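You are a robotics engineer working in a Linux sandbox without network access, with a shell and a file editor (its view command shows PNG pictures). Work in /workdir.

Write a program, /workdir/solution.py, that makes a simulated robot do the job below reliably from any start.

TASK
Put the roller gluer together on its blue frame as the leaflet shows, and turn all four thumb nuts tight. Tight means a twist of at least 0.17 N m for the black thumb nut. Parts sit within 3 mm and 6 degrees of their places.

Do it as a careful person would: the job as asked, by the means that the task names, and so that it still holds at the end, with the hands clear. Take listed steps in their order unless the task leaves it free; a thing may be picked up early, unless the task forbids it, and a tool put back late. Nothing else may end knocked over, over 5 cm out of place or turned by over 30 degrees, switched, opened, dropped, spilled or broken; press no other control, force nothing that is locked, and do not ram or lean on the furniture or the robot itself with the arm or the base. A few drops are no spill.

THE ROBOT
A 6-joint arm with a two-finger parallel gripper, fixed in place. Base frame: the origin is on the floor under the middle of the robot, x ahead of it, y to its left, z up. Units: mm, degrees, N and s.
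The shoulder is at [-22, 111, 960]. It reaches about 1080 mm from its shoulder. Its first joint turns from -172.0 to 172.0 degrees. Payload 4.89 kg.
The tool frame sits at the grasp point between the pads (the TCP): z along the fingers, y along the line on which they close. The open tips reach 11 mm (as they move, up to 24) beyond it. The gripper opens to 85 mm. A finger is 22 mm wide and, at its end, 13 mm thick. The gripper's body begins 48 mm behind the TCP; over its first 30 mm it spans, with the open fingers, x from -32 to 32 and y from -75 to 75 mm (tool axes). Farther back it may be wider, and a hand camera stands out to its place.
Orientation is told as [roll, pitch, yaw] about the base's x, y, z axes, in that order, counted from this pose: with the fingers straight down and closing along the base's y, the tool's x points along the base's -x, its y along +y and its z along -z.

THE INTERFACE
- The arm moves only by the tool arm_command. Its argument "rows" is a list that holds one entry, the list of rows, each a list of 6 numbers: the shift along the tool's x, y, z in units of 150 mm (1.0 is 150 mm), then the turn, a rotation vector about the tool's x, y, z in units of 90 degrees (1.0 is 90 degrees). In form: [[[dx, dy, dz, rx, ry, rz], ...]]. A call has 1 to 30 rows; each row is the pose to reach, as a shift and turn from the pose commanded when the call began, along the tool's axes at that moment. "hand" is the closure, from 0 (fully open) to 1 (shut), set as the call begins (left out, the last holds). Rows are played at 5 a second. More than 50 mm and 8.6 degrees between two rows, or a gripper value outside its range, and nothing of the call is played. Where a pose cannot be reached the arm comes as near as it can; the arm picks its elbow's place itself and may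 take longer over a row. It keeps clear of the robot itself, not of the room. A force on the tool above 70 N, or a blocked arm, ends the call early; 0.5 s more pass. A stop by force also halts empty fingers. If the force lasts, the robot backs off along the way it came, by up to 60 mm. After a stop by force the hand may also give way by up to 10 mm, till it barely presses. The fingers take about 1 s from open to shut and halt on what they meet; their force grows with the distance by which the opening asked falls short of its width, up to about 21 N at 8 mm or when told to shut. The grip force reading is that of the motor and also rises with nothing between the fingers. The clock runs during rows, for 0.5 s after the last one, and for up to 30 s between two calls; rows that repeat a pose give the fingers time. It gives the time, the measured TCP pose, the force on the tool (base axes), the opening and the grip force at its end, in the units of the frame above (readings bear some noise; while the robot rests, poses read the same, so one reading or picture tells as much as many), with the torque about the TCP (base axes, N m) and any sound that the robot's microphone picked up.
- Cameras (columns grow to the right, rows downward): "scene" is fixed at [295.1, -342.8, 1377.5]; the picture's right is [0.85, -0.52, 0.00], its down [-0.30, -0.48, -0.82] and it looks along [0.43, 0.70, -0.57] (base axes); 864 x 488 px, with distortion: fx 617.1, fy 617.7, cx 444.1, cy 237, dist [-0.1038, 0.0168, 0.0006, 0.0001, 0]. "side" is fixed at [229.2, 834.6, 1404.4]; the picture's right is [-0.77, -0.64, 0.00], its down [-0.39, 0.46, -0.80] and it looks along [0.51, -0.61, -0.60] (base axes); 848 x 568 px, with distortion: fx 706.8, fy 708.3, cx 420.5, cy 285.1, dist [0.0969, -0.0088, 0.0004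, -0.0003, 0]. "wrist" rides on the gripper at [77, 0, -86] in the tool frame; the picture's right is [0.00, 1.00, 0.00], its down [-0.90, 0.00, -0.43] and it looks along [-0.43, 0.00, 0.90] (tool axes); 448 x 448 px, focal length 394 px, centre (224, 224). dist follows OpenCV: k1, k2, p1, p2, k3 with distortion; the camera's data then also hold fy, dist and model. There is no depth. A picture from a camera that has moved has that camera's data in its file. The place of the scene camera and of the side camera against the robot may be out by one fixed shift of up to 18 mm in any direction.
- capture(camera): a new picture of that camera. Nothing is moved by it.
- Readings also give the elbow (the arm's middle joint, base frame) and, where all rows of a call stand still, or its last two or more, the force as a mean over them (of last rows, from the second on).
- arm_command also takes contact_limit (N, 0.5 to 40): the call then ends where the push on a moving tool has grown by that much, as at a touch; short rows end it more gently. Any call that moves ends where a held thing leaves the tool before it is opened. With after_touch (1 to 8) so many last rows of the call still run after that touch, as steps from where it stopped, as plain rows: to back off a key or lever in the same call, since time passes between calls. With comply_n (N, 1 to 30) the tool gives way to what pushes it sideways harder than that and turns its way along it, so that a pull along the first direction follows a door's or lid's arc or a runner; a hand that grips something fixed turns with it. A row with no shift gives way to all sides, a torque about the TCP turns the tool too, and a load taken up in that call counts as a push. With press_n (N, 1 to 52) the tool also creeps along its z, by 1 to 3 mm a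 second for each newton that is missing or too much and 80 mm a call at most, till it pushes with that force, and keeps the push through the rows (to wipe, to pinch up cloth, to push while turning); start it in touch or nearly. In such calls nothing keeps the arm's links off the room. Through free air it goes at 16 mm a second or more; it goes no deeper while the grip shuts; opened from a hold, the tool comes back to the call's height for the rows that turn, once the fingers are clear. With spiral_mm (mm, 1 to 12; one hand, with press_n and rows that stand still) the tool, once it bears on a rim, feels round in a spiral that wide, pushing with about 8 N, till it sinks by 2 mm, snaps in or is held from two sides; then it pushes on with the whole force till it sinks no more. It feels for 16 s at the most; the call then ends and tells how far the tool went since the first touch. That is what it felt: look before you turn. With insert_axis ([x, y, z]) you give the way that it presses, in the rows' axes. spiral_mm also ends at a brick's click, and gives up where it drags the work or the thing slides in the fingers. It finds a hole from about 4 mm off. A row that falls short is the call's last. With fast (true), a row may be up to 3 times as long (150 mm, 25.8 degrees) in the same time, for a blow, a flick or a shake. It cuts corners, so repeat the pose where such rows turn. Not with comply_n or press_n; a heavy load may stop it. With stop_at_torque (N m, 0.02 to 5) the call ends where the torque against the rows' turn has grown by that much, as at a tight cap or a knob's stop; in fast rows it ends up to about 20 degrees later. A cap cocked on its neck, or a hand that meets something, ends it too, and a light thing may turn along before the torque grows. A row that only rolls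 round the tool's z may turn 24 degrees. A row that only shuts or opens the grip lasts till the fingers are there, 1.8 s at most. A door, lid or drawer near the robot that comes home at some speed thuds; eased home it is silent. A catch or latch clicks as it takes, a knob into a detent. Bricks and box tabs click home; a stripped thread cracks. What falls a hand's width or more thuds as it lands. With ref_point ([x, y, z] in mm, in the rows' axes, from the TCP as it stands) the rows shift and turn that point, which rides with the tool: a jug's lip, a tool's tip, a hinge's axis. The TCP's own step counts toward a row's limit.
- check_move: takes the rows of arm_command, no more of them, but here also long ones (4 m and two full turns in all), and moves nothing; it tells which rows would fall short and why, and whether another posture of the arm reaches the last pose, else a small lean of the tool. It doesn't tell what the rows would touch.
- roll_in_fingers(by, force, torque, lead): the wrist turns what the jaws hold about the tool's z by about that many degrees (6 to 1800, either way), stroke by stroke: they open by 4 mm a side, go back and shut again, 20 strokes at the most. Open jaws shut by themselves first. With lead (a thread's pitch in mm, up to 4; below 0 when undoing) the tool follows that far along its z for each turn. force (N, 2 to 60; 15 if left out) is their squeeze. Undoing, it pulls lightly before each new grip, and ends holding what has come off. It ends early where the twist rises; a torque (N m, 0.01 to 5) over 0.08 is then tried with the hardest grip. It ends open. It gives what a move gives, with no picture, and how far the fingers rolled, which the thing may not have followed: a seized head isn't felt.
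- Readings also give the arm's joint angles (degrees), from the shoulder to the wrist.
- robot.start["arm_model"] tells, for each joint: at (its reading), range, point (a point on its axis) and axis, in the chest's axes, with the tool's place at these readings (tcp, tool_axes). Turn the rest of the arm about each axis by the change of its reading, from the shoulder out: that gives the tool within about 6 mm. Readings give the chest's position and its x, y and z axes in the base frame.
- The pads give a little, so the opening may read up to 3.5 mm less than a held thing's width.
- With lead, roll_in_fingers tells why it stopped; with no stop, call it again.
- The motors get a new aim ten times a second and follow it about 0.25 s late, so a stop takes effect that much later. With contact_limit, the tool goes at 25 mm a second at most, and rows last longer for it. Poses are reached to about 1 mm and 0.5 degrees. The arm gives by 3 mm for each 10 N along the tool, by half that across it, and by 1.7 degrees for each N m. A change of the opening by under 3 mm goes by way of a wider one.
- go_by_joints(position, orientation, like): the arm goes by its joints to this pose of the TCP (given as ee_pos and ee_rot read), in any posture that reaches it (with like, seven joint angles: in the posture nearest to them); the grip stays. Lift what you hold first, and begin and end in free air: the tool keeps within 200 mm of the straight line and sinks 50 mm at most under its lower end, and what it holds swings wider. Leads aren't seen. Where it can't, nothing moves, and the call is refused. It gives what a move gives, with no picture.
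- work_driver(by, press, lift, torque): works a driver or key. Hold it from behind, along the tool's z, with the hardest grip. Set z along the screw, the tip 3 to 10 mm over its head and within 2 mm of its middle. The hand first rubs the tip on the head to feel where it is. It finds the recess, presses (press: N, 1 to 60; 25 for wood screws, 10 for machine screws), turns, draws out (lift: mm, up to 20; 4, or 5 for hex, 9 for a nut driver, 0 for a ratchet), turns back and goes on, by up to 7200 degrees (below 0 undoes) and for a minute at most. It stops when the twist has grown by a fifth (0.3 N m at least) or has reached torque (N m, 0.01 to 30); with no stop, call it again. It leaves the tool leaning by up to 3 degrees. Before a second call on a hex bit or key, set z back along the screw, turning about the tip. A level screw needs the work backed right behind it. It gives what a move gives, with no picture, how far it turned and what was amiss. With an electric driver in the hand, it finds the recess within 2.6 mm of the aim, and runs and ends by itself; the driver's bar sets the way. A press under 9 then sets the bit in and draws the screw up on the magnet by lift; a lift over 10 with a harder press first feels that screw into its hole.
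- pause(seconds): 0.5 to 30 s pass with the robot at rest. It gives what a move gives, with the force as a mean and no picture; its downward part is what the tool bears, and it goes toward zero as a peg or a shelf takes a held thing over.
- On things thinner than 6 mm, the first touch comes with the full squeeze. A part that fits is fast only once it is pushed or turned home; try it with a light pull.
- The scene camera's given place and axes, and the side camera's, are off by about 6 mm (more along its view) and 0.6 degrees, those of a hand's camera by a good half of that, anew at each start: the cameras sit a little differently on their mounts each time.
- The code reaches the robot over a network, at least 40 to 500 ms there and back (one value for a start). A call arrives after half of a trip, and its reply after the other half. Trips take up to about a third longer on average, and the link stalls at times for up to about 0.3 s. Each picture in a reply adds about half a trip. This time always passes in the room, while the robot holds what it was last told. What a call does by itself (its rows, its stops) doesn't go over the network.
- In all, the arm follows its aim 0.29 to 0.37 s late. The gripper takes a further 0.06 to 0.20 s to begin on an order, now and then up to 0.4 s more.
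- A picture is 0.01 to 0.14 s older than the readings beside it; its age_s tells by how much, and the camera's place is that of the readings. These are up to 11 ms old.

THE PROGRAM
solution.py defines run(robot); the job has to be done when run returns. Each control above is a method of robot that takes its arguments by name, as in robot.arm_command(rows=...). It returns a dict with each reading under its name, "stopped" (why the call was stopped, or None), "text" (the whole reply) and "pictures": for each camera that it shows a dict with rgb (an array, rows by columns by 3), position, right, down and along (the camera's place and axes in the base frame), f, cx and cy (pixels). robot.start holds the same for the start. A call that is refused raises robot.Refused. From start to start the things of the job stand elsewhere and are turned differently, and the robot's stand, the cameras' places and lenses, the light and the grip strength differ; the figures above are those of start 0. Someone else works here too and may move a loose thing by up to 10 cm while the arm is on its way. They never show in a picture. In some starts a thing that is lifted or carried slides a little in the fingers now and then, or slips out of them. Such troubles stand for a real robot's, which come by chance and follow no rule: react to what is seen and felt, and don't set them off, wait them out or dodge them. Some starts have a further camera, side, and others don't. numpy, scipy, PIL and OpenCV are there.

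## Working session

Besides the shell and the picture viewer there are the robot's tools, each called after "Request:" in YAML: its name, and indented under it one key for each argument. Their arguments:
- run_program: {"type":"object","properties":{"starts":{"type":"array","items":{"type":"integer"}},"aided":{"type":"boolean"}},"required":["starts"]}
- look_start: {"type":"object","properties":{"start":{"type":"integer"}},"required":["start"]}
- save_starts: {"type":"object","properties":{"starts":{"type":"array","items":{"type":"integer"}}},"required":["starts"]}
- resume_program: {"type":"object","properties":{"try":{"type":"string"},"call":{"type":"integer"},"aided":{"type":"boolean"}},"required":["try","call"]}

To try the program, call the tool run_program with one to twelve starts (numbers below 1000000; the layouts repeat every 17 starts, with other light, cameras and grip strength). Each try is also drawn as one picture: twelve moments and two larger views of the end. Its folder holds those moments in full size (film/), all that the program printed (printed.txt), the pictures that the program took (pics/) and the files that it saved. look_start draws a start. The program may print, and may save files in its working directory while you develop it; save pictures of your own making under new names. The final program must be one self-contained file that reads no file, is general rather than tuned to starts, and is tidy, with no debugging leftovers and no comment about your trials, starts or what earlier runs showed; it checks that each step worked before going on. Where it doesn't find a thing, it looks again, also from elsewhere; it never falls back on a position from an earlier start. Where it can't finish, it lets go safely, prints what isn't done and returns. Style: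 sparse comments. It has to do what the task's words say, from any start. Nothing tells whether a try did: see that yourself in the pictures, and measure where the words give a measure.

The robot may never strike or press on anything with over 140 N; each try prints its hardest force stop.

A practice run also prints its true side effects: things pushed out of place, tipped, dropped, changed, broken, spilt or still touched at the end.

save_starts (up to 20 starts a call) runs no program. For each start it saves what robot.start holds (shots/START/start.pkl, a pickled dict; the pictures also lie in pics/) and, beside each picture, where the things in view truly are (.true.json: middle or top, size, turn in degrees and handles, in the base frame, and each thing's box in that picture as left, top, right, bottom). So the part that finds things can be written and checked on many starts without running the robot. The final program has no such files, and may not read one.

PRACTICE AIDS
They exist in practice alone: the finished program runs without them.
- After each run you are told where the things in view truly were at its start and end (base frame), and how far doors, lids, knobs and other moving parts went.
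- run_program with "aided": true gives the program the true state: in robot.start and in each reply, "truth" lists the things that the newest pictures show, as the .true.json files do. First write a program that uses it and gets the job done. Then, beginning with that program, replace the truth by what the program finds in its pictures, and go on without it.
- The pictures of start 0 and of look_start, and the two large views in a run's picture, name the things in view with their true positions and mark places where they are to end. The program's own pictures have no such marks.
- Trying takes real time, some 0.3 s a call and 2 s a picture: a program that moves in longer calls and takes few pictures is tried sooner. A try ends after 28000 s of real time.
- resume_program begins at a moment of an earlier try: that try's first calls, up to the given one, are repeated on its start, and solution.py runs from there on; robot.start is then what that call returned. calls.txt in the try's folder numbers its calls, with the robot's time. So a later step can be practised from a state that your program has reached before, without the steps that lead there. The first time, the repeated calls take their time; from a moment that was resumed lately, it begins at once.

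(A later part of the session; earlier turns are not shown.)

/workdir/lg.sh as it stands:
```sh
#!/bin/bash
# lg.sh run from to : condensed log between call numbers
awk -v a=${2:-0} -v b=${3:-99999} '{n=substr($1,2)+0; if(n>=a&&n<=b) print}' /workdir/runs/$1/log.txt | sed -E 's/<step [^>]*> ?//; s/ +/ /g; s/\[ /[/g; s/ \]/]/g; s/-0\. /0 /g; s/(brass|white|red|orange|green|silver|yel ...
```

Request:
run_program:
  starts: [366,373,357,358,359,360,361,362,363,364,365,367]

```text
start 366: the program ran to its end; ended at 1286 s after 308 calls; force stops 0; side effects: none; picture: runs/035_start366/film.png
truly, at the start (base frame, mm): brass lower bearing middle [597.0, 324.0, 750.0], turned -58.0 degrees; brass lower bearing middle [444.0, 414.0, 750.0], turned -100.0 degrees; white middle bearing middle [612.0, 395.0, 760.0], turned 97.0 degrees; white middle bearing middle [456.0, 357.0, 760.0], turned -113.0 degrees; red top bearing middle [556.0, 393.0, 750.0], turned 85.0 degrees; red top bearing middle [580.0, 435.0, 750.0], turned -100.0 degrees; orange glue pan middle [717.0, 423.0, 752.0], turned -126.0 degrees; brass glue roller middle [674.0, 106.0, 764.0], turned -170.0 degrees; green press roller middle [743.0, 223.0, 762.0], turned -43.0 degrees; silver bridge plate middle [593.0, -7.0, 753.0], turned -8.0 degrees; yellow rubber buffer middle [513.0, 143.0, 745.0], turned 109.0 degrees; yellow rubber buffer middle [655.0, 78.0, 745.0], turned 104.0 degrees; cream feed plate middle [769.0, 110.0, 745.0], turned -98.0 degrees; purple guide bar middle [762.0, 357.0, 747.0], turned -88.0 degrees; black thumb nut middle [461.0, 79.0, 748.0], turned 173.0 degrees; black thumb nut middle [534.0, 335.0, 748.0], turned -43.0 degrees
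truly, at the end (base frame, mm): brass lower bearing middle [575.0, 257.0, 774.0], turned -90.0 degrees; brass lower bearing middle [575.0, 153.0, 774.0], turned -90.0 degrees; white middle bearing middle [575.0, 153.0, 805.0], turned 90.0 degrees; white middle bearing middle [575.0, 258.0, 805.0], turned -90.0 degrees; red top bearing middle [575.0, 258.0, 836.0], turned 90.0 degrees; red top bearing middle [575.0, 153.0, 836.0], turned -90.0 degrees; orange glue pan middle [576.0, 205.0, 764.0], turned 90.0 degrees; brass glue roller middle [575.0, 192.0, 785.0], turned -90.0 degrees; green press roller middle [575.0, 204.0, 825.0], turned 90.0 degrees; silver bridge plate middle [576.0, 205.0, 859.0], turned 90.0 degrees; yellow rubber buffer middle [594.0, 154.0, 859.0], turned 23.0 degrees; yellow rubber buffer middle [555.0, 258.0, 859.0], turned 124.0 degrees; cream feed plate middle [488.0, 196.0, 804.0], turned -90.0 degrees; purple guide bar middle [479.0, 179.0, 816.0], turned -90.0 degrees; black thumb nut middle [452.0, 179.0, 831.0], turned 89.0 degrees; black thumb nut middle [507.0, 179.0, 831.0], turned 159.0 degrees
The gluer is together, and its four thumb nuts are tight.
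done 18 calls 308 2304s MB 381 cpu 199

start 373: the program ran to its end; ended at 1474 s after 350 calls; force stops 0; side effects: none; picture: runs/035_start373/film.png
truly, at the start (base frame, mm): brass lower bearing middle [596.0, 81.0, 750.0], turned -98.0 degrees; brass lower bearing middle [686.0, 353.0, 750.0], turned -53.0 degrees; white middle bearing middle [617.0, 341.0, 760.0], turned -165.0 degrees; white middle bearing middle [927.0, 14.0, 760.0], turned -11.0 degrees; red top bearing middle [696.0, 406.0, 750.0], turned 60.0 degrees; red top bearing middle [616.0, 425.0, 750.0], turned 0.0 degrees; orange glue pan middle [556.0, 415.0, 752.0], turned 176.0 degrees; brass glue roller middle [630.0, -18.0, 764.0], turned 44.0 degrees; green press roller middle [783.0, 354.0, 756.0], turned -76.0 degrees; silver bridge plate middle [800.0, -45.0, 753.0], turned -2.0 degrees; yellow rubber buffer middle [729.0, 162.0, 745.0], turned -13.0 degrees; yellow rubber buffer middle [720.0, 69.0, 745.0], turned 91.0 degrees; cream feed plate middle [803.0, 54.0, 745.0], turned -73.0 degrees; purple guide bar middle [891.0, 356.0, 747.0], turned -37.0 degrees; black thumb nut middle [592.0, 208.0, 748.0], turned -61.0 degrees; black thumb nut middle [518.0, -5.0, 748.0], turned -129.0 degrees
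truly, at the end (base frame, mm): brass lower bearing middle [675.0, 103.0, 774.0], turned -90.0 degrees; brass lower bearing middle [675.0, 207.0, 774.0], turned -90.0 degrees; white middle bearing middle [675.0, 207.0, 805.0], turned -90.0 degrees; white middle bearing middle [675.0, 103.0, 805.0], turned 90.0 degrees; red top bearing middle [675.0, 208.0, 836.0], turned 90.0 degrees; red top bearing middle [675.0, 103.0, 836.0], turned 90.0 degrees; orange glue pan middle [675.0, 155.0, 764.0], turned -90.0 degrees; brass glue roller middle [675.0, 142.0, 785.0], turned -90.0 degrees; green press roller middle [675.0, 154.0, 825.0], turned 90.0 degrees; silver bridge plate middle [676.0, 155.0, 859.0], turned 90.0 degrees; yellow rubber buffer middle [695.0, 103.0, 859.0], turned -27.0 degrees; yellow rubber buffer middle [655.0, 206.0, 859.0], turned 114.0 degrees; cream feed plate middle [587.0, 146.0, 804.0], turned -90.0 degrees; purple guide bar middle [579.0, 129.0, 816.0], turned -90.0 degrees; black thumb nut middle [694.0, 103.0, 872.0], turned -161.0 degrees; black thumb nut middle [552.0, 129.0, 831.0], turned 102.0 degrees
The gluer is together, and its four thumb nuts are tight.
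done 18 calls 350 2442s MB 375 cpu 206

start 357: the program ran to its end; ended at 1411 s after 358 calls; force stops 0; side effects: none; picture: runs/035_start357/film.png
truly, at the start (base frame, mm): brass lower bearing middle [927.0, 331.0, 750.0], turned 179.0 degrees; brass lower bearing middle [548.0, 474.0, 750.0], turned 107.0 degrees; white middle bearing middle [610.0, 461.0, 760.0], turned 171.0 degrees; white middle bearing middle [816.0, 442.0, 760.0], turned 128.0 degrees; red top bearing middle [611.0, 379.0, 750.0], turned -11.0 degrees; red top bearing middle [671.0, 534.0, 750.0], turned 111.0 degrees; orange glue pan middle [691.0, 431.0, 752.0], turned -78.0 degrees; brass glue roller middle [825.0, 267.0, 776.0], turned -93.0 degrees; green press roller middle [678.0, 121.0, 756.0], turned 62.0 degrees; silver bridge plate middle [830.0, 38.0, 753.0], turned 1.0 degrees; yellow rubber buffer middle [552.0, 187.0, 745.0], turned -122.0 degrees; yellow rubber buffer middle [757.0, 131.0, 745.0], turned 97.0 degrees; cream feed plate middle [836.0, 135.0, 745.0], turned -92.0 degrees; purple guide bar middle [546.0, 381.0, 747.0], turned 156.0 degrees; black thumb nut middle [704.0, 102.0, 748.0], turned 46.0 degrees; black thumb nut middle [708.0, 374.0, 748.0], turned 97.0 degrees
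truly, at the end (base frame, mm): brass lower bearing middle [674.0, 203.0, 774.0], turned 90.0 degrees; brass lower bearing middle [675.0, 307.0, 774.0], turned 89.0 degrees; white middle bearing middle [674.0, 308.0, 805.0], turned 90.0 degrees; white middle bearing middle [674.0, 203.0, 805.0], turned 90.0 degrees; red top bearing middle [675.0, 308.0, 836.0], turned 90.0 degrees; red top bearing middle [675.0, 203.0, 836.0], turned 90.0 degrees; orange glue pan middle [675.0, 255.0, 764.0], turned -90.0 degrees; brass glue roller middle [675.0, 242.0, 785.0], turned -90.0 degrees; green press roller middle [674.0, 255.0, 825.0], turned 90.0 degrees; silver bridge plate middle [676.0, 256.0, 859.0], turned 90.0 degrees; yellow rubber buffer middle [694.0, 203.0, 859.0], turned 177.0 degrees; yellow rubber buffer middle [655.0, 308.0, 859.0], turned 126.0 degrees; cream feed plate middle [588.0, 246.0, 804.0], turned -90.0 degrees; purple guide bar middle [579.0, 229.0, 816.0], turned 90.0 degrees; black thumb nut middle [552.0, 229.0, 831.0], turned -123.0 degrees; black thumb nut middle [655.0, 307.0, 872.0], turned -165.0 degrees
The gluer is together, and its four thumb nuts are tight.
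done 18 calls 358 2482s MB 375 cpu 201

start 358: the program ran to its end; ended at 1365 s after 325 calls; force stops 0; side effects: none; picture: runs/035_start358/film.png
truly, at the start (base frame, mm): brass lower bearing middle [562.0, 389.0, 750.0], turned 176.0 degrees; brass lower bearing middle [499.0, 216.0, 750.0], turned -163.0 degrees; white middle bearing middle [468.0, 33.0, 760.0], turned -24.0 degrees; white middle bearing middle [634.0, 419.0, 760.0], turned 172.0 degrees; red top bearing middle [537.0, 309.0, 750.0], turned 66.0 degrees; red top bearing middle [478.0, 404.0, 750.0], turned -114.0 degrees; orange glue pan middle [767.0, 371.0, 752.0], turned 78.0 degrees; brass glue roller middle [738.0, 171.0, 776.0], turned -90.0 degrees; green press roller middle [603.0, 46.0, 756.0], turned -170.0 degrees; silver bridge plate middle [713.0, -55.0, 753.0], turned 2.0 degrees; yellow rubber buffer middle [800.0, 248.0, 745.0], turned 141.0 degrees; yellow rubber buffer middle [579.0, 253.0, 745.0], turned 57.0 degrees; cream feed plate middle [754.0, 52.0, 745.0], turned 82.0 degrees; purple guide bar middle [652.0, 334.0, 747.0], turned -132.0 degrees; black thumb nut middle [446.0, 272.0, 748.0], turned 149.0 degrees; black thumb nut middle [475.0, -62.0, 748.0], turned -58.0 degrees
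truly, at the end (base frame, mm): brass lower bearing middle [575.0, 103.0, 774.0], turned -90.0 degrees; brass lower bearing middle [575.0, 208.0, 774.0], turned -90.0 degrees; white middle bearing middle [575.0, 208.0, 805.0], turned 90.0 degrees; white middle bearing middle [575.0, 103.0, 805.0], turned -90.0 degrees; red top bearing middle [575.0, 207.0, 836.0], turned 90.0 degrees; red top bearing middle [575.0, 103.0, 836.0], turned -90.0 degrees; orange glue pan middle [576.0, 155.0, 764.0], turned -90.0 degrees; brass glue roller middle [575.0, 142.0, 785.0], turned -90.0 degrees; green press roller middle [575.0, 156.0, 825.0], turned -90.0 degrees; silver bridge plate middle [576.0, 156.0, 859.0], turned 90.0 degrees; yellow rubber buffer middle [555.0, 206.0, 859.0], turned 158.0 degrees; yellow rubber buffer middle [595.0, 102.0, 859.0], turned 110.0 degrees; cream feed plate middle [488.0, 147.0, 804.0], turned -90.0 degrees; purple guide bar middle [480.0, 129.0, 816.0], turned -90.0 degrees; black thumb nut middle [594.0, 103.0, 872.0], turned 39.0 degrees; black thumb nut middle [452.0, 129.0, 831.0], turned 169.0 degrees
The gluer is together, and its four thumb nuts are tight.
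done 18 calls 325 2344s MB 384 cpu 174

start 359: the program ran to its end; ended at 1342 s after 307 calls; force stops 0; side effects: none; picture: runs/035_start359/film.png
truly, at the start (base frame, mm): brass lower bearing middle [497.0, 417.0, 750.0], turned -174.0 degrees; brass lower bearing middle [440.0, 68.0, 750.0], turned -139.0 degrees; white middle bearing middle [484.0, 125.0, 760.0], turned 90.0 degrees; white middle bearing middle [825.0, 343.0, 760.0], turned -35.0 degrees; red top bearing middle [553.0, 477.0, 750.0], turned -107.0 degrees; red top bearing middle [787.0, 462.0, 750.0], turned 123.0 degrees; orange glue pan middle [593.0, 403.0, 752.0], turned -117.0 degrees; brass glue roller middle [581.0, 113.0, 773.0], turned -77.0 degrees; green press roller middle [740.0, 95.0, 756.0], turned -175.0 degrees; silver bridge plate middle [751.0, -5.0, 753.0], turned 145.0 degrees; yellow rubber buffer middle [620.0, 0.0, 745.0], turned -126.0 degrees; yellow rubber buffer middle [437.0, -19.0, 745.0], turned -9.0 degrees; cream feed plate middle [550.0, 49.0, 745.0], turned -174.0 degrees; purple guide bar middle [722.0, 396.0, 747.0], turned -80.0 degrees; black thumb nut middle [446.0, -60.0, 748.0], turned -149.0 degrees; black thumb nut middle [474.0, 259.0, 748.0], turned 8.0 degrees
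truly, at the end (base frame, mm): brass lower bearing middle [575.0, 153.0, 774.0], turned -90.0 degrees; brass lower bearing middle [575.0, 257.0, 774.0], turned -90.0 degrees; white middle bearing middle [575.0, 258.0, 805.0], turned 90.0 degrees; white middle bearing middle [575.0, 154.0, 805.0], turned -90.0 degrees; red top bearing middle [575.0, 258.0, 836.0], turned -90.0 degrees; red top bearing middle [575.0, 153.0, 836.0], turned 91.0 degrees; orange glue pan middle [575.0, 205.0, 764.0], turned -90.0 degrees; brass glue roller middle [575.0, 191.0, 785.0], turned -90.0 degrees; green press roller middle [575.0, 206.0, 825.0], turned -90.0 degrees; silver bridge plate middle [575.0, 206.0, 859.0], turned -90.0 degrees; yellow rubber buffer middle [595.0, 154.0, 859.0], turned -77.0 degrees; yellow rubber buffer middle [555.0, 257.0, 859.0], turned 127.0 degrees; cream feed plate middle [488.0, 196.0, 804.0], turned -90.0 degrees; purple guide bar middle [479.0, 179.0, 816.0], turned -90.0 degrees; black thumb nut middle [507.0, 179.0, 831.0], turned 115.0 degrees; black thumb nut middle [594.0, 153.0, 872.0], turned -80.0 degrees
The gluer is together, and its four thumb nuts are tight.
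done 18 calls 307 2303s MB 375 cpu 155

start 360: the program ran to its end; ended at 1406 s after 310 calls; force stops 0; side effects: none; picture: runs/035_start360/film.png
truly, at the start (base frame, mm): brass lower bearing middle [710.0, 287.0, 750.0], turned -132.0 degrees; brass lower bearing middle [769.0, 334.0, 750.0], turned -99.0 degrees; white middle bearing middle [639.0, 75.0, 760.0], turned 140.0 degrees; white middle bearing middle [848.0, 356.0, 760.0], turned -155.0 degrees; red top bearing middle [641.0, 264.0, 750.0], turned -103.0 degrees; red top bearing middle [697.0, 221.0, 750.0], turned 18.0 degrees; orange glue pan middle [966.0, 316.0, 752.0], turned -87.0 degrees; brass glue roller middle [949.0, 64.0, 773.0], turned -42.0 degrees; green press roller middle [685.0, -8.0, 756.0], turned 177.0 degrees; silver bridge plate middle [918.0, -62.0, 753.0], turned -6.0 degrees; yellow rubber buffer middle [758.0, 44.0, 745.0], turned 170.0 degrees; yellow rubber buffer middle [817.0, -35.0, 745.0], turned 120.0 degrees; cream feed plate middle [923.0, 50.0, 745.0], turned -125.0 degrees; purple guide bar middle [687.0, 403.0, 747.0], turned 64.0 degrees; black thumb nut middle [656.0, -73.0, 748.0], turned 6.0 degrees; black thumb nut middle [635.0, 219.0, 748.0], turned 41.0 degrees
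truly, at the end (base frame, mm): brass lower bearing middle [775.0, 207.0, 774.0], turned -90.0 degrees; brass lower bearing middle [775.0, 103.0, 774.0], turned -90.0 degrees; white middle bearing middle [775.0, 208.0, 805.0], turned 90.0 degrees; white middle bearing middle [775.0, 103.0, 805.0], turned -90.0 degrees; red top bearing middle [775.0, 103.0, 836.0], turned -90.0 degrees; red top bearing middle [775.0, 207.0, 836.0], turned 90.0 degrees; orange glue pan middle [775.0, 156.0, 764.0], turned 90.0 degrees; brass glue roller middle [775.0, 142.0, 785.0], turned -90.0 degrees; green press roller middle [775.0, 155.0, 825.0], turned -90.0 degrees; silver bridge plate middle [776.0, 156.0, 859.0], turned 90.0 degrees; yellow rubber buffer middle [794.0, 103.0, 859.0], turned 80.0 degrees; yellow rubber buffer middle [756.0, 208.0, 859.0], turned 127.0 degrees; cream feed plate middle [688.0, 145.0, 804.0], turned -90.0 degrees; purple guide bar middle [680.0, 129.0, 816.0], turned 90.0 degrees; black thumb nut middle [652.0, 129.0, 831.0], turned -123.0 degrees; black thumb nut middle [794.0, 103.0, 872.0], turned -96.0 degrees
The gluer is together, and its four thumb nuts are tight.
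done 18 calls 310 2456s MB 369 cpu 175

start 361: the program ran to its end; ended at 1485 s after 351 calls; force stops 0; side effects: none; picture: runs/035_start361/film.png
truly, at the start (base frame, mm): brass lower bearing middle [720.0, 519.0, 750.0], turned -81.0 degrees; brass lower bearing middle [707.0, 422.0, 750.0], turned 95.0 degrees; white middle bearing middle [620.0, 538.0, 760.0], turned 11.0 degrees; white middle bearing middle [756.0, 573.0, 760.0], turned 24.0 degrees; red top bearing middle [590.0, 463.0, 750.0], turned -65.0 degrees; red top bearing middle [707.0, 573.0, 750.0], turned -162.0 degrees; orange glue pan middle [840.0, 497.0, 752.0], turned -82.0 degrees; brass glue roller middle [957.0, 424.0, 764.0], turned -83.0 degrees; green press roller middle [832.0, 417.0, 756.0], turned 0.0 degrees; silver bridge plate middle [918.0, 86.0, 753.0], turned 175.0 degrees; yellow rubber buffer middle [964.0, 284.0, 745.0], turned -176.0 degrees; yellow rubber buffer middle [606.0, 237.0, 745.0], turned 110.0 degrees; cream feed plate middle [880.0, 195.0, 745.0], turned -113.0 degrees; purple guide bar middle [708.0, 113.0, 747.0], turned 145.0 degrees; black thumb nut middle [618.0, 392.0, 748.0], turned 63.0 degrees; black thumb nut middle [622.0, 194.0, 748.0], turned -23.0 degrees
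truly, at the end (base frame, mm): brass lower bearing middle [725.0, 357.0, 774.0], turned -90.0 degrees; brass lower bearing middle [724.0, 253.0, 774.0], turned 90.0 degrees; white middle bearing middle [725.0, 358.0, 805.0], turned 91.0 degrees; white middle bearing middle [725.0, 254.0, 805.0], turned 90.0 degrees; red top bearing middle [725.0, 357.0, 836.0], turned -90.0 degrees; red top bearing middle [725.0, 253.0, 836.0], turned -90.0 degrees; orange glue pan middle [725.0, 305.0, 764.0], turned -90.0 degrees; brass glue roller middle [725.0, 292.0, 785.0], turned -90.0 degrees; green press roller middle [725.0, 305.0, 825.0], turned 90.0 degrees; silver bridge plate middle [726.0, 306.0, 859.0], turned -90.0 degrees; yellow rubber buffer middle [705.0, 357.0, 859.0], turned -156.0 degrees; yellow rubber buffer middle [744.0, 253.0, 859.0], turned -144.0 degrees; cream feed plate middle [637.0, 295.0, 804.0], turned -90.0 degrees; purple guide bar middle [630.0, 278.0, 816.0], turned -90.0 degrees; black thumb nut middle [744.0, 253.0, 872.0], turned -60.0 degrees; black thumb nut middle [705.0, 357.0, 872.0], turned 172.0 degrees
The gluer is together, and its four thumb nuts are tight.
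done 18 calls 351 2577s MB 374 cpu 283

start 362: the program ran to its end; ended at 1381 s after 296 calls; force stops 0; side effects: none; picture: runs/035_start362/film.png
truly, at the start (base frame, mm): brass lower bearing middle [696.0, 377.0, 750.0], turned 154.0 degrees; brass lower bearing middle [659.0, 295.0, 750.0], turned 145.0 degrees; white middle bearing middle [875.0, 326.0, 760.0], turned 114.0 degrees; white middle bearing middle [599.0, 478.0, 760.0], turned -164.0 degrees; red top bearing middle [591.0, 331.0, 750.0], turned -92.0 degrees; red top bearing middle [772.0, 369.0, 750.0], turned -42.0 degrees; orange glue pan middle [932.0, 432.0, 752.0], turned -43.0 degrees; brass glue roller middle [950.0, 164.0, 764.0], turned 85.0 degrees; green press roller middle [643.0, 96.0, 756.0], turned 36.0 degrees; silver bridge plate middle [873.0, -17.0, 753.0], turned 4.0 degrees; yellow rubber buffer middle [571.0, -6.0, 745.0], turned -178.0 degrees; yellow rubber buffer middle [610.0, 21.0, 745.0], turned -17.0 degrees; cream feed plate middle [837.0, 85.0, 745.0], turned 177.0 degrees; purple guide bar middle [849.0, 409.0, 747.0], turned 10.0 degrees; black thumb nut middle [603.0, 273.0, 748.0], turned -55.0 degrees; black thumb nut middle [738.0, 36.0, 748.0], turned -41.0 degrees
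truly, at the end (base frame, mm): brass lower bearing middle [725.0, 257.0, 774.0], turned 90.0 degrees; brass lower bearing middle [725.0, 153.0, 774.0], turned -90.0 degrees; white middle bearing middle [725.0, 257.0, 805.0], turned 90.0 degrees; white middle bearing middle [725.0, 153.0, 805.0], turned -90.0 degrees; red top bearing middle [725.0, 258.0, 836.0], turned -90.0 degrees; red top bearing middle [725.0, 153.0, 836.0], turned -90.0 degrees; orange glue pan middle [724.0, 205.0, 764.0], turned -90.0 degrees; brass glue roller middle [725.0, 192.0, 785.0], turned -90.0 degrees; green press roller middle [725.0, 204.0, 825.0], turned 90.0 degrees; silver bridge plate middle [725.0, 205.0, 859.0], turned 91.0 degrees; yellow rubber buffer middle [705.0, 257.0, 859.0], turned -175.0 degrees; yellow rubber buffer middle [745.0, 153.0, 859.0], turned -58.0 degrees; cream feed plate middle [639.0, 195.0, 804.0], turned -90.0 degrees; purple guide bar middle [629.0, 179.0, 816.0], turned 90.0 degrees; black thumb nut middle [744.0, 153.0, 872.0], turned -163.0 degrees; black thumb nut middle [705.0, 257.0, 872.0], turned 141.0 degrees
The gluer is together, and its four thumb nuts are tight.
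done 18 calls 296 2331s MB 368 cpu 157

start 363: the program ran to its end; ended at 1209 s after 280 calls; force stops 0; side effects: none; picture: runs/035_start363/film.png
truly, at the start (base frame, mm): brass lower bearing middle [884.0, 392.0, 750.0], turned -78.0 degrees; brass lower bearing middle [530.0, 286.0, 750.0], turned -36.0 degrees; white middle bearing middle [524.0, 353.0, 760.0], turned -30.0 degrees; white middle bearing middle [686.0, 20.0, 760.0], turned 17.0 degrees; red top bearing middle [617.0, 483.0, 750.0], turned 21.0 degrees; red top bearing middle [597.0, 361.0, 750.0], turned 178.0 degrees; orange glue pan middle [666.0, 342.0, 752.0], turned 24.0 degrees; brass glue roller middle [843.0, 147.0, 766.0], turned 22.0 degrees; green press roller middle [589.0, 69.0, 756.0], turned 86.0 degrees; silver bridge plate middle [787.0, -15.0, 753.0], turned -4.0 degrees; yellow rubber buffer middle [646.0, 48.0, 745.0], turned -4.0 degrees; yellow rubber buffer middle [915.0, 36.0, 745.0], turned -100.0 degrees; cream feed plate middle [815.0, 85.0, 745.0], turned -92.0 degrees; purple guide bar middle [911.0, 167.0, 747.0], turned 18.0 degrees; black thumb nut middle [726.0, 77.0, 748.0], turned -33.0 degrees; black thumb nut middle [634.0, -29.0, 748.0], turned -6.0 degrees
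truly, at the end (base frame, mm): brass lower bearing middle [675.0, 153.0, 774.0], turned -90.0 degrees; brass lower bearing middle [675.0, 257.0, 774.0], turned -90.0 degrees; white middle bearing middle [675.0, 257.0, 805.0], turned -90.0 degrees; white middle bearing middle [675.0, 153.0, 805.0], turned 90.0 degrees; red top bearing middle [675.0, 153.0, 836.0], turned 90.0 degrees; red top bearing middle [675.0, 257.0, 836.0], turned -90.0 degrees; orange glue pan middle [676.0, 206.0, 764.0], turned 90.0 degrees; brass glue roller middle [675.0, 191.0, 785.0], turned -90.0 degrees; green press roller middle [675.0, 205.0, 825.0], turned -90.0 degrees; silver bridge plate middle [675.0, 206.0, 859.0], turned 89.0 degrees; yellow rubber buffer middle [694.0, 154.0, 859.0], turned -7.0 degrees; yellow rubber buffer middle [656.0, 258.0, 859.0], turned -35.0 degrees; cream feed plate middle [588.0, 195.0, 804.0], turned -90.0 degrees; purple guide bar middle [579.0, 179.0, 816.0], turned 90.0 degrees; black thumb nut middle [655.0, 257.0, 872.0], turned -177.0 degrees; black thumb nut middle [552.0, 179.0, 831.0], turned -26.0 degrees
The gluer is together, and its four thumb nuts are tight.
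done 18 calls 280 2155s MB 371 cpu 142

start 364: the program ran to its end; ended at 1658 s after 371 calls; force stops 0; side effects: none; picture: runs/035_start364/film.png
truly, at the start (base frame, mm): brass lower bearing middle [775.0, 429.0, 750.0], turned 155.0 degrees; brass lower bearing middle [726.0, 532.0, 750.0], turned -138.0 degrees; white middle bearing middle [961.0, 412.0, 760.0], turned 62.0 degrees; white middle bearing middle [698.0, 441.0, 760.0], turned 20.0 degrees; red top bearing middle [666.0, 500.0, 750.0], turned -160.0 degrees; red top bearing middle [600.0, 135.0, 750.0], turned -109.0 degrees; orange glue pan middle [932.0, 538.0, 752.0], turned 13.0 degrees; brass glue roller middle [888.0, 322.0, 776.0], turned -90.0 degrees; green press roller middle [774.0, 212.0, 756.0], turned 48.0 degrees; silver bridge plate middle [824.0, 89.0, 753.0], turned -6.0 degrees; yellow rubber buffer middle [641.0, 387.0, 745.0], turned 33.0 degrees; yellow rubber buffer middle [962.0, 121.0, 745.0], turned -156.0 degrees; cream feed plate middle [846.0, 180.0, 745.0], turned -95.0 degrees; purple guide bar middle [826.0, 529.0, 747.0], turned -65.0 degrees; black thumb nut middle [593.0, 365.0, 748.0], turned 21.0 degrees; black thumb nut middle [638.0, 227.0, 748.0], turned 138.0 degrees
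truly, at the end (base frame, mm): brass lower bearing middle [725.0, 254.0, 774.0], turned 90.0 degrees; brass lower bearing middle [725.0, 357.0, 774.0], turned -91.0 degrees; white middle bearing middle [724.0, 253.0, 805.0], turned 90.0 degrees; white middle bearing middle [725.0, 358.0, 805.0], turned 90.0 degrees; red top bearing middle [725.0, 253.0, 836.0], turned -90.0 degrees; red top bearing middle [725.0, 358.0, 836.0], turned -90.0 degrees; orange glue pan middle [726.0, 305.0, 764.0], turned 90.0 degrees; brass glue roller middle [725.0, 292.0, 785.0], turned -90.0 degrees; green press roller middle [725.0, 306.0, 825.0], turned 90.0 degrees; silver bridge plate middle [726.0, 305.0, 859.0], turned 90.0 degrees; yellow rubber buffer middle [744.0, 254.0, 859.0], turned 114.0 degrees; yellow rubber buffer middle [705.0, 358.0, 859.0], turned -145.0 degrees; cream feed plate middle [638.0, 296.0, 804.0], turned -90.0 degrees; purple guide bar middle [630.0, 279.0, 816.0], turned -90.0 degrees; black thumb nut middle [705.0, 357.0, 872.0], turned -97.0 degrees; black thumb nut middle [744.0, 253.0, 872.0], turned 107.0 degrees
The gluer is together, and its four thumb nuts are tight.
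done 18 calls 371 2733s MB 384 cpu 274

start 365: the program ran to its end; ended at 1273 s after 277 calls; force stops 0; side effects: none; picture: runs/035_start365/film.png
truly, at the start (base frame, mm): brass lower bearing middle [521.0, 539.0, 750.0], turned -129.0 degrees; brass lower bearing middle [679.0, 484.0, 750.0], turned 140.0 degrees; white middle bearing middle [571.0, 486.0, 760.0], turned 92.0 degrees; white middle bearing middle [530.0, 383.0, 760.0], turned -108.0 degrees; red top bearing middle [707.0, 550.0, 750.0], turned 39.0 degrees; red top bearing middle [658.0, 403.0, 750.0], turned -49.0 degrees; orange glue pan middle [781.0, 550.0, 752.0], turned 113.0 degrees; brass glue roller middle [779.0, 205.0, 773.0], turned -178.0 degrees; green press roller middle [565.0, 147.0, 756.0], turned -14.0 degrees; silver bridge plate middle [818.0, 97.0, 753.0], turned -11.0 degrees; yellow rubber buffer middle [466.0, 217.0, 745.0], turned 53.0 degrees; yellow rubber buffer middle [472.0, 167.0, 745.0], turned 30.0 degrees; cream feed plate middle [756.0, 212.0, 745.0], turned -103.0 degrees; purple guide bar middle [838.0, 453.0, 747.0], turned -9.0 degrees; black thumb nut middle [563.0, 432.0, 748.0], turned 164.0 degrees; black thumb nut middle [562.0, 87.0, 748.0], turned 13.0 degrees
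truly, at the end (base frame, mm): brass lower bearing middle [625.0, 253.0, 774.0], turned -90.0 degrees; brass lower bearing middle [625.0, 358.0, 774.0], turned 90.0 degrees; white middle bearing middle [625.0, 253.0, 805.0], turned 90.0 degrees; white middle bearing middle [625.0, 357.0, 805.0], turned -90.0 degrees; red top bearing middle [625.0, 253.0, 836.0], turned 90.0 degrees; red top bearing middle [625.0, 357.0, 836.0], turned 90.0 degrees; orange glue pan middle [624.0, 304.0, 764.0], turned 90.0 degrees; brass glue roller middle [625.0, 291.0, 785.0], turned -90.0 degrees; green press roller middle [625.0, 304.0, 825.0], turned 90.0 degrees; silver bridge plate middle [625.0, 306.0, 859.0], turned 90.0 degrees; yellow rubber buffer middle [645.0, 254.0, 859.0], turned 74.0 degrees; yellow rubber buffer middle [606.0, 358.0, 859.0], turned 46.0 degrees; cream feed plate middle [539.0, 297.0, 804.0], turned -90.0 degrees; purple guide bar middle [529.0, 280.0, 816.0], turned 90.0 degrees; black thumb nut middle [644.0, 253.0, 872.0], turned -58.0 degrees; black thumb nut middle [605.0, 357.0, 872.0], turned 165.0 degrees
The gluer is together, and its four thumb nuts are tight.
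done 18 calls 277 2202s MB 375 cpu 148

start 367: the program ran to its end; ended at 1472 s after 358 calls; force stops 0; side effects: none; picture: runs/035_start367/film.png
truly, at the start (base frame, mm): brass lower bearing middle [629.0, 395.0, 750.0], turned 125.0 degrees; brass lower bearing middle [816.0, 475.0, 750.0], turned 52.0 degrees; white middle bearing middle [927.0, 491.0, 760.0], turned -136.0 degrees; white middle bearing middle [719.0, 123.0, 760.0], turned 104.0 degrees; red top bearing middle [688.0, 390.0, 750.0], turned 61.0 degrees; red top bearing middle [973.0, 269.0, 750.0], turned 105.0 degrees; orange glue pan middle [628.0, 507.0, 752.0], turned -75.0 degrees; brass glue roller middle [869.0, 205.0, 764.0], turned 178.0 degrees; green press roller middle [846.0, 370.0, 756.0], turned 180.0 degrees; silver bridge plate middle [836.0, 44.0, 753.0], turned 0.0 degrees; yellow rubber buffer middle [651.0, 317.0, 745.0], turned 19.0 degrees; yellow rubber buffer middle [584.0, 128.0, 745.0], turned -168.0 degrees; cream feed plate middle [865.0, 134.0, 745.0], turned -92.0 degrees; purple guide bar middle [973.0, 357.0, 747.0], turned -145.0 degrees; black thumb nut middle [570.0, 50.0, 748.0], turned -102.0 degrees; black thumb nut middle [643.0, 144.0, 748.0], turned 129.0 degrees
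truly, at the end (base frame, mm): brass lower bearing middle [725.0, 307.0, 774.0], turned 89.0 degrees; brass lower bearing middle [725.0, 203.0, 774.0], turned 89.0 degrees; white middle bearing middle [724.0, 202.0, 805.0], turned -90.0 degrees; white middle bearing middle [725.0, 307.0, 805.0], turned 90.0 degrees; red top bearing middle [725.0, 308.0, 836.0], turned 90.0 degrees; red top bearing middle [725.0, 203.0, 836.0], turned 90.0 degrees; orange glue pan middle [726.0, 254.0, 764.0], turned 90.0 degrees; brass glue roller middle [725.0, 243.0, 785.0], turned -91.0 degrees; green press roller middle [725.0, 255.0, 825.0], turned -90.0 degrees; silver bridge plate middle [726.0, 256.0, 859.0], turned 90.0 degrees; yellow rubber buffer middle [706.0, 307.0, 859.0], turned 96.0 degrees; yellow rubber buffer middle [745.0, 203.0, 859.0], turned 178.0 degrees; cream feed plate middle [638.0, 247.0, 804.0], turned -90.0 degrees; purple guide bar middle [629.0, 229.0, 816.0], turned -90.0 degrees; black thumb nut middle [657.0, 229.0, 831.0], turned 172.0 degrees; black thumb nut middle [744.0, 203.0, 872.0], turned -49.0 degrees
The gluer is together, and its four thumb nuts are tight.
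done 18 calls 358 2621s MB 381 cpu 250
```

```bash
cd /workdir && cat sm.py && python sm.py '035*' | cut -c1-200 | head -150
```

```text
# sm.py RUNGLOB : one line per step, anomalies only
import sys,glob,re,os
short=lambda s: re.sub(r'(brass|white|red|orange|green|silver|yellow|cream|purple|black) ','',s)
for d in sorted(sum((glob.glob('runs/'+a) for a in sys.argv[1:]),[])):
    if not os.path.exists(d+'/log.txt'): continue
    out=[]; ev=[]; mode=None; n=0
    for l in open(d+'/log.txt'):
        m=re.match(r'\[(\d+) (\d+)s\]\s*(.*)',l)
        if not m: ev.append('TRACEBACK'); continue
        c,t,s=int(m[1]),int(m[2]),short(m[3]); s=re.sub(r' +',' ',s).replace('[ ','[')
        w=s.split()[0] if s else ''
        if w in('lower','close_in','lay_down','recover','start_thread','tighten','insert','take'): mode=w; n=0
        if w=='play':
            n+=1
            if mode=='lower' and n==2: ev.append(f'hang@{hang}')
            if mode=='lower' and n>2: ev.append('j')
            if mode=='close_in' and n>2: ev.append('re')
            e=re.search(r'err \[(.*?)\]',s); hang=f'{float(e[1].split()[2])-2.5:.0f}'
        elif w=='arm_command' and 'spiral' in s: ev.append('spiral')
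        elif w=='arm_command' and 'left the tool' in s: ev.append(f'SLIP#{c}')
        elif w=='arm_command' and ('leant' in s or 'blocked' in s or 'above 70' in s or 'force on the tool rose' in s): ev.append(f'PRESS#{c}')
        elif w=='arm_command' and 'out of reach' in s: ev.append(f'REACH#{c}')
        elif w in('set_aside','uncover','lose','shove'): ev.append(f'{w}({s.split()[2]})#{c}')
        elif w in('lay_down','recover','confirm','second_view'): ev.append(f'{w}#{c}')
        elif w=='view': ev.append('v')
        elif w=='found': ev.append('found'+('T' if 'True' in s else ''))
        elif w=='held':
            if 'False' in s: ev.append('blind')
            else:
                e=re.search(r'd \[(.*?)\] \[(.*?)\]',s); a=[abs(float(x)) for x in e[1].split()]; b=[abs(float(x)) for x in e[2].split()]
                if max(a)>1.8 or max(b)>2: ev.append(f'slid({max(a):.0f},{max(b):.0f}d)')
        elif w=='=' and 'False' in s and s.split()[1] in('close_in','lower','start_thread'): ev.append(f'{s.split()[1]}X#{c}')
        elif w=='REJECT': ev.append(f'REJECT#{c}')
        elif w=='roll_in_fingers' and 'rose to the torque' not in s and 'rolled: 1050' not in s: ev.append(f'roll?#{c}')
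        elif w=='ACCEPT':
            e=re.search(r'\[(.*?)\]',s); a=max(abs(float(x)) for x in e[1].split())
            if a>1.6: ev.append(f'off{a:.1f}')
            if ev: out.append(f'{s.split()[1]}:'+' '.join(ev)); ev=[]
        elif w=='take' and ('ASIDE' in s and 'step' in s): ev.append('regrasp')
        elif w=='survey':
            if 'missing []' not in s: ev.append('MISSING')
        elif w=='END': ev.append(s+f' {t}s')
    print(d[5:],'|',(' | '.join(out)+' | '+' '.join(ev))[:1100])
035_start357 | 1:close_inX#24 v lose(pan)#27 foundT second_view#27 v confirm#29 | 2:recover#48 lose(bearing)#49 SLIP#50 v foundT second_view#53 v confirm#55 spiral hang@53 | 3:re recover#77 lose(beari
035_start358 | 4:hang@1 j j j | 5:hang@9 | 6:SLIP#101 recover#101 lose(bearing)#102 v foundT second_view#106 v confirm#108 hang@23 | 10:set_aside(buffer)#158 lay_down#162 slid(3,0d) | 15:regrasp lay_d
035_start359 | 1:set_aside(roller)#21 lay_down#26 | 3:hang@25 | 4:hang@-1 | 5:hang@39 | 8:v lose(bearing)#130 foundT second_view#130 v confirm#132 spiral hang@19 | END done 18 2303s
035_start360 | 1:regrasp lay_down#25 | 6:recover#97 lose(bearing)#98 SLIP#99 v foundT second_view#102 v confirm#104 | 7:hang@1 j j j | 8:spiral hang@18 | 10:set_aside(buffer)#159 lay_down#163 | 14:rol
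035_start361 | 3:spiral hang@80 | 6:spiral hang@59 | 7:hang@4 | 8:slid(2,0d) | 9:hang@12 | 10:close_inX#143 v lose(plate)#146 foundT second_view#146 v confirm#148 SLIP#155 recover#155 lose(plate)#156 
035_start362 | 1:regrasp lay_down#25 | 3:spiral hang@77 | 5:spiral hang@59 | 6:spiral hang@59 | 7:hang@-0 | 9:hang@5 | 15:hang@5 | END done 18 2331s
035_start363 | 6:spiral hang@59 | 12:spiral hang@14 | 14:roll?#211 | END done 18 2155s
035_start364 | 1:regrasp lay_down#25 | 2:SLIP#50 recover#50 lose(bearing)#51 v foundT second_view#55 v confirm#57 | 3:regrasp lay_down#74 SLIP#76 recover#76 lose(bearing)#77 v foundT second_view#81 v 
035_start365 | 9:hang@13 | 14:roll?#207 | END done 18 2202s
035_start366 | 1:set_aside(buffer)#21 uncover(buffer)#21 lose(buffer)#22 re v foundT second_view#29 v confirm#31 | 12:spiral hang@15 | 15:v lose(plate)#227 foundT second_view#227 v confirm#229 SLIP#23
035_start367 | 4:slid(5,7d) lay_down#67 SLIP#77 recover#77 lose(roller)#78 v foundT second_view#82 v confirm#84 hang@3 j j j | 5:hang@5 j j j j | 6:regrasp lay_down#122 slid(3,0d) hang@5 | 7:hang@0 | 
035_start373 | 3:regrasp lay_down#50 | 5:hang@31 | 9:set_aside(buffer)#130 lay_down#134 | 10:set_aside(buffer)#151 lose(buffer)#153 v foundT second_view#156 v confirm#158 set_aside(buffer)#158 lose(bu
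```

```bash
cd /workdir && python sm.py '035_start357' '035_start361' '035_start364' '035_start366' '035_start367' '035_start373' '035_start360' | cut -c14-1100; grep -h 'roll_in_fingers' runs/035*/log.txt | sed -E 's/^\[[0-9]+ [0-9]+s\] +//; s/[0-9]+\.?[0-9]*/N/g' | sort | uniq -c; for r in 360 363 365; do grep 'roll_in_fingers' runs/035_start$r/log.txt | sed -n 4,7p | cut -c1-330; done
```

```text
| 1:close_inX#24 v lose(pan)#27 foundT second_view#27 v confirm#29 | 2:recover#48 lose(bearing)#49 SLIP#50 v foundT second_view#53 v confirm#55 spiral hang@53 | 3:re recover#77 lose(bearing)#78 SLIP#79 v foundT second_view#82 v confirm#84 regrasp lay_down#88 slid(2,0d) hang@54 | 4:hang@1 j j j | 5:spiral hang@59 j | 6:hang@10 | 8:re SLIP#175 recover#175 lose(bearing)#176 v foundT second_view#180 v confirm#182 | 11:re | 12:hang@3 | 14:roll?#283 | 15:slid(3,0d) | END done 18 2482s
| 1:regrasp lay_down#25 | 6:recover#97 lose(bearing)#98 SLIP#99 v foundT second_view#102 v confirm#104 | 7:hang@1 j j j | 8:spiral hang@18 | 10:set_aside(buffer)#159 lay_down#163 | 14:roll?#240 | END done 18 2456s
| 3:spiral hang@80 | 6:spiral hang@59 | 7:hang@4 | 8:slid(2,0d) | 9:hang@12 | 10:close_inX#143 v lose(plate)#146 foundT second_view#146 v confirm#148 SLIP#155 recover#155 lose(plate)#156 v lose(nut)#160 foundT second_view#160 v confirm#162 second_view#162 v confirm#164 v v v foundT second_view#171 v confirm#173 set_aside(nut)#173 uncover(nut)#173 lose(nut)#174 re v foundT second_view#181 v confirm#183 | 14:roll?#261 | 18:regrasp lose(nut)#312 re v foundT second_view#319 v confirm#321 regrasp lay_down#325 | END done 18 2577s
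| 1:regrasp lay_down#25 | 2:SLIP#50 recover#50 lose(bearing)#51 v foundT second_view#55 v confirm#57 | 3:regrasp lay_down#74 SLIP#76 recover#76 lose(bearing)#77 v foundT second_view#81 v confirm#83 regrasp lay_down#87 regrasp lay_down#106 | 4:SLIP#131 recover#131 lose(roller)#132 v foundT second_view#136 v confirm#138 | 8:spiral hang@18 | 10:v lose(plate)#223 v foundT second_view#226 v confirm#228 | END done 18 2733s
| 1:set_aside(buffer)#21 uncover(buffer)#21 lose(buffer)#22 re v foundT second_view#29 v confirm#31 | 12:spiral hang@15 | 15:v lose(plate)#227 foundT second_view#227 v confirm#229 SLIP#235 recover#235 lose(plate)#236 v foundT second_view#240 v confirm#242 | END done 18 2304s
| 4:slid(5,7d) lay_down#67 SLIP#77 recover#77 lose(roller)#78 v foundT second_view#82 v confirm#84 hang@3 j j j | 5:hang@5 j j j j | 6:regrasp lay_down#122 slid(3,0d) hang@5 | 7:hang@0 | 8:spiral hang@18 | 15:SLIP#264 recover#264 lose(plate)#265 v foundT second_view#269 v confirm#271 | 16:regrasp lay_down#297 | END done 18 2621s
| 3:regrasp lay_down#50 | 5:hang@31 | 9:set_aside(buffer)#130 lay_down#134 | 10:set_aside(buffer)#151 lose(buffer)#153 v foundT second_view#156 v confirm#158 set_aside(buffer)#158 lose(buffer)#160 v foundT second_view#163 v confirm#165 set_aside(buffer)#165 lose(buffer)#167 v foundT second_view#170 v confirm#172 set_aside(buffer)#172 lose(buffer)#175 v foundT second_view#178 v confirm#180 set_aside(buffer)#180 lose(buffer)#182 v foundT second_view#185 v confirm#187 set_aside(buffer)#187 lay_down#191 v lose(plate)#204 foundT second_view#204 v confirm#206 | 14:roll?#279 | END done 18 2442s
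      6 roll_in_fingers {'by': N, 'torque': N, 'lead': N} -> mean force: [-N, -N, -N] | fingers rolled: N | strokes: N
     11 roll_in_fingers {'by': N, 'torque': N, 'lead': N} -> mean force: [-N, -N, -N] | fingers rolled: N | strokes: N | stopped: the twist at the wrist rose to the torque asked for
      5 roll_in_fingers {'by': N, 'torque': N, 'lead': N} -> mean force: [-N, -N, N] | fingers rolled: N | strokes: N
      1 roll_in_fingers {'by': N, 'torque': N, 'lead': N} -> mean force: [-N, -N, N] | fingers rolled: N | strokes: N | stopped: it turns too hard, or the strokes slip, at about N N m
     10 roll_in_fingers {'by': N, 'torque': N, 'lead': N} -> mean force: [-N, -N, N] | fingers rolled: N | strokes: N | stopped: the twist at the wrist rose to the torque asked for
      8 roll_in_fingers {'by': N, 'torque': N, 'lead': N} -> mean force: [-N, N, -N] | fingers rolled: N | strokes: N
     15 roll_in_fingers {'by': N, 'torque': N, 'lead': N} -> mean force: [-N, N, -N] | fingers rolled: N | strokes: N | stopped: the twist at the wrist rose to the torque asked for
      7 roll_in_fingers {'by': N, 'torque': N, 'lead': N} -> mean force: [-N, N, N] | fingers rolled: N | strokes: N
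      1 roll_in_fingers {'by': N, 'torque': N, 'lead': N} -> mean force: [-N, N, N] | fingers rolled: N | strokes: N | stopped: it turns too hard, or the strokes slip, at about N N m
     11 roll_in_fingers {'by': N, 'torque': N, 'lead': N} -> mean force: [-N, N, N] | fingers rolled: N | strokes: N | stopped: the twist at the wrist rose to the torque asked for
      6 roll_in_fingers {'by': N, 'torque': N, 'lead': N} -> mean force: [N, -N, -N] | fingers rolled: N | strokes: N
     11 roll_in_fingers {'by': N, 'torque': N, 'lead': N} -> mean force: [N, -N, -N] | fingers rolled: N | strokes: N | stopped: the twist at the wrist rose to the torque asked for
      8 roll_in_fingers {'by': N, 'torque': N, 'lead': N} -> mean force: [N, -N, N] | fingers rolled: N | strokes: N
      7 roll_in_fingers {'by': N, 'torque': N, 'lead': N} -> mean force: [N, -N, N] | fingers rolled: N | strokes: N | stopped: the twist at the wrist rose to the torque asked for
      7 roll_in_fingers {'by': N, 'torque': N, 'lead': N} -> mean force: [N, N, -N] | fingers rolled: N | strokes: N
      1 roll_in_fingers {'by': N, 'torque': N, 'lead': N} -> mean force: [N, N, -N] | fingers rolled: N | strokes: N | stopped: it turns too hard, or the strokes slip, at about N N m
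     12 roll_in_fingers {'by': N, 'torque': N, 'lead': N} -> mean force: [N, N, -N] | fingers rolled: N | strokes: N | stopped: the twist at the wrist rose to the torque asked for
      2 roll_in_fingers {'by': N, 'torque': N, 'lead': N} -> mean force: [N, N, N] | fingers rolled: N | strokes: N
      2 roll_in_fingers {'by': N, 'torque': N, 'lead': N} -> mean force: [N, N, N] | fingers rolled: N | strokes: N | stopped: it turns too hard, or the strokes slip, at about N N m
     17 roll_in_fingers {'by': N, 'torque': N, 'lead': N} -> mean force: [N, N, N] | fingers rolled: N | strokes: N | stopped: the twist at the wrist rose to the torque asked for
[239 1668s]    roll_in_fingers {'by': 1200, 'torque': 0.25, 'lead': 1.0} -> mean force: [0.02, -0.26, 0.04] | fingers rolled: 1050.0 | strokes: 7
[240 1764s]    roll_in_fingers {'by': 900, 'torque': 0.25, 'lead': 1.0} -> mean force: [0.02, 0.1, 0.16] | fingers rolled: 680.0 | strokes: 6 | stopped: it turns too hard, or the strokes slip, at about 0.17 N m
[241 1825s]    roll_in_fingers {'by': 600, 'torque': 0.25, 'lead': 1.0} -> mean force: [0.08, 0.12, 0.0] | fingers rolled: 71.0 | strokes: 2 | stopped: the twist at the wrist rose to the torque asked for
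[242 1852s]    roll_in_fingers {'by': 600, 'torque': 0.25, 'lead': 1.0} -> mean force: [0.1, 0.2, -0.03] | fingers rolled: 0.0 | strokes: 2 | stopped: the twist at the wrist rose to the torque asked for
[210 1490s]    roll_in_fingers {'by': 1200, 'torque': 0.25, 'lead': 1.0} -> mean force: [0.02, -0.13, 0.02] | fingers rolled: 1050.0 | strokes: 7
[211 1596s]    roll_in_fingers {'by': 900, 'torque': 0.25, 'lead': 1.0} -> mean force: [-0.03, -0.06, 0.12] | fingers rolled: 680.0 | strokes: 6 | stopped: it turns too hard, or the strokes slip, at about 0.24 N m
[212 1639s]    roll_in_fingers {'by': 600, 'torque': 0.25, 'lead': 1.0} -> mean force: [-0.03, -0.09, -0.01] | fingers rolled: 0.0 | strokes: 2 | stopped: the twist at the wrist rose to the torque asked for
[254 1825s]    roll_in_fingers {'by': 1200, 'torque': 0.25, 'lead': 1.0} -> mean force: [0.06, -0.21, -0.03] | fingers rolled: 1050.0 | strokes: 7
[206 1491s]    roll_in_fingers {'by': 1200, 'torque': 0.25, 'lead': 1.0} -> mean force: [-0.25, -0.02, 0.15] | fingers rolled: 1050.0 | strokes: 7
[207 1590s]    roll_in_fingers {'by': 900, 'torque': 0.25, 'lead': 1.0} -> mean force: [0.14, 0.08, 0.05] | fingers rolled: 680.0 | strokes: 6 | stopped: it turns too hard, or the strokes slip, at about 0.17 N m
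[208 1633s]    roll_in_fingers {'by': 600, 'torque': 0.25, 'lead': 1.0} -> mean force: [0.06, 0.01, 0.0] | fingers rolled: 57.0 | strokes: 2 | stopped: the twist at the wrist rose to the torque asked for
[209 1661s]    roll_in_fingers {'by': 600, 'torque': 0.25, 'lead': 1.0} -> mean force: [-0.01, 0.16, 0.05] | fingers rolled: 1.0 | strokes: 2 | stopped: the twist at the wrist rose to the torque asked for
```

```bash
cd /workdir && ./lg.sh 035_start373 149 192 210 | grep -v 'second_view\|seek' | head -60
```

```text
[151 1042s] follow [39] top bearing True (0.96 0.96 0.96 sh0.9) d [0.2 -0.78 0.] [-0.9 2.4 -0.1]
[151 1042s] ACCEPT 9 top bearing [0.2 -0.64 -0.3]
[151 1044s] set_aside <rubber buffer [-7. 54.1 5.]>
[151 1044s] take <rubber buffer [-7. 54.1 5.]> <plan c26 w18/31 G[-2. 6. 22.] t5 ASIDE>
[153 1050s] follow [40] rubber buffer False (0.00 0.00 0.00 sh0.0) (0.00 0.00 0.00 sh0.0) d [0. 0. 0.] [0. 0. 0.]
[153 1050s] lose <rubber buffer [-7. 54.1 5.]>
[156 1055s] view 41 [-7. 54. 0.] missing ['rubber buffer']
[156 1056s] found True <rubber buffer [-6.8 54.4 5.]> up[0. 0 1.]
[158 1062s] view 42 [-7. 54. 5.] missing []
[158 1062s] confirm <rubber buffer [-6.8 54.4 5.]> 41 42
[158 1064s] kept <rubber buffer [-7. 54.1 5.]> up[0. 0. 1.]
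[158 1065s] set_aside <rubber buffer [-7. 54.1 5.]>
[158 1065s] take <rubber buffer [-7. 54.1 5.]> <plan c26 w18/31 G[0 6. 22.] t5 ASIDE>
[160 1073s] follow [43] rubber buffer False (0.00 0.00 0.00 sh0.0) (0.00 0.00 0.00 sh0.0) d [0. 0. 0.] [0. 0. 0.]
[160 1073s] lose <rubber buffer [-7. 54.1 5.]>
[163 1079s] view 44 [-7. 54. 0.] missing ['rubber buffer']
[163 1080s] found True <rubber buffer [-7.1 54.3 5.]> up[0. 0 1.]
[165 1087s] view 45 [-7. 54. 5.] missing []
[165 1087s] confirm <rubber buffer [-7.1 54.3 5.]> 44 45
[165 1090s] kept <rubber buffer [-7.1 54.1 5.]> up[0 0. 1.]
[165 1090s] set_aside <rubber buffer [-7.1 54.1 5.]>
[165 1091s] take <rubber buffer [-7.1 54.1 5.]> <plan c26 w18/31 G[0 6. 22.] t5 ASIDE>
[167 1101s] follow [46] rubber buffer False (0.00 0.00 0.00 sh0.0) (0.00 0.00 0.00 sh0.0) d [0. 0. 0.] [0. 0. 0.]
[167 1101s] lose <rubber buffer [-7.1 54.1 5.]>
[170 1109s] view 47 [-7. 54. 0.] missing ['rubber buffer']
[170 1111s] found True <rubber buffer [-7. 54.1 5.]> up[0 0. 1.]
[172 1118s] view 48 [-7. 54. 5.] missing []
[172 1118s] confirm <rubber buffer [-7. 54.1 5.]> 47 48
[172 1122s] kept <rubber buffer [-7. 54.2 5.]> up[0 0. 1.]
[172 1125s] set_aside <rubber buffer [-7. 54.2 5.]>
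[172 1125s] take <rubber buffer [-7. 54.2 5.]> <plan c27 w18/31 G[0 6. 22.] t5 ASIDE>
[175 1134s] follow [49] rubber buffer False (0.00 0.00 0.00 sh0.0) (0.00 0.00 0.00 sh0.0) d [0. 0. 0.] [0. 0. 0.]
[175 1134s] lose <rubber buffer [-7. 54.2 5.]>
[178 1141s] view 50 [-7. 54. 0.] missing ['rubber buffer']
[178 1143s] found True <rubber buffer [-7. 54.2 5.]> up[0. 0 1.]
[180 1149s] view 51 [-7. 54. 5.] missing []
[180 1149s] confirm <rubber buffer [-7. 54.2 5.]> 50 51
[180 1150s] kept <rubber buffer [-7. 54.3 5.]> up[0 0. 1.]
[180 1152s] set_aside <rubber buffer [-7. 54.3 5.]>
[180 1152s] take <rubber buffer [-7. 54.3 5.]> <plan c26 w18/31 G[0 6. 22.] t5 ASIDE>
[182 1161s] follow [52] rubber buffer False (0.00 0.00 0.00 sh0.0) (0.00 0.00 0.00 sh0.0) d [0. 0. 0.] [0. 0. 0.]
[182 1161s] lose <rubber buffer [-7. 54.3 5.]>
[185 1167s] view 53 [-7. 54. 0.] missing ['rubber buffer']
[185 1168s] found True <rubber buffer [-7.2 54.1 5.]> up[0. 0 1.]
[187 1176s] view 54 [-7. 54. 5.] missing []
[187 1176s] confirm <rubber buffer [-7.2 54.1 5.]> 53 54
[187 1178s] kept <rubber buffer [-7.2 54.2 5.]> up[0. 0 1.]
[187 1179s] set_aside <rubber buffer [-7.2 54.2 5.]>
[187 1179s] take <rubber buffer [-7.2 54.2 5.]> <plan c9 w18/31 G[0. -4. 22.] t0 ASIDE>
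[189 1188s] follow [55] rubber buffer True (0.44 0.92 0.75 sh0.7) (0.47 0.92 0.78 sh0.6) d [0.31 0.25 0.] [0 0 -0.]
[189 1188s] close_in .
[190 1191s] play True to [-6.97 58.42 26.5] err [0.35 0.35 -0.14] 0.21 f [0 -0.4 -0.]
[190 1191s] = close_in True
[191 1193s] = take <plan c9 w18/31 G[0. -4. 22.] t0 ASIDE>
[191 1193s] lay_down
```

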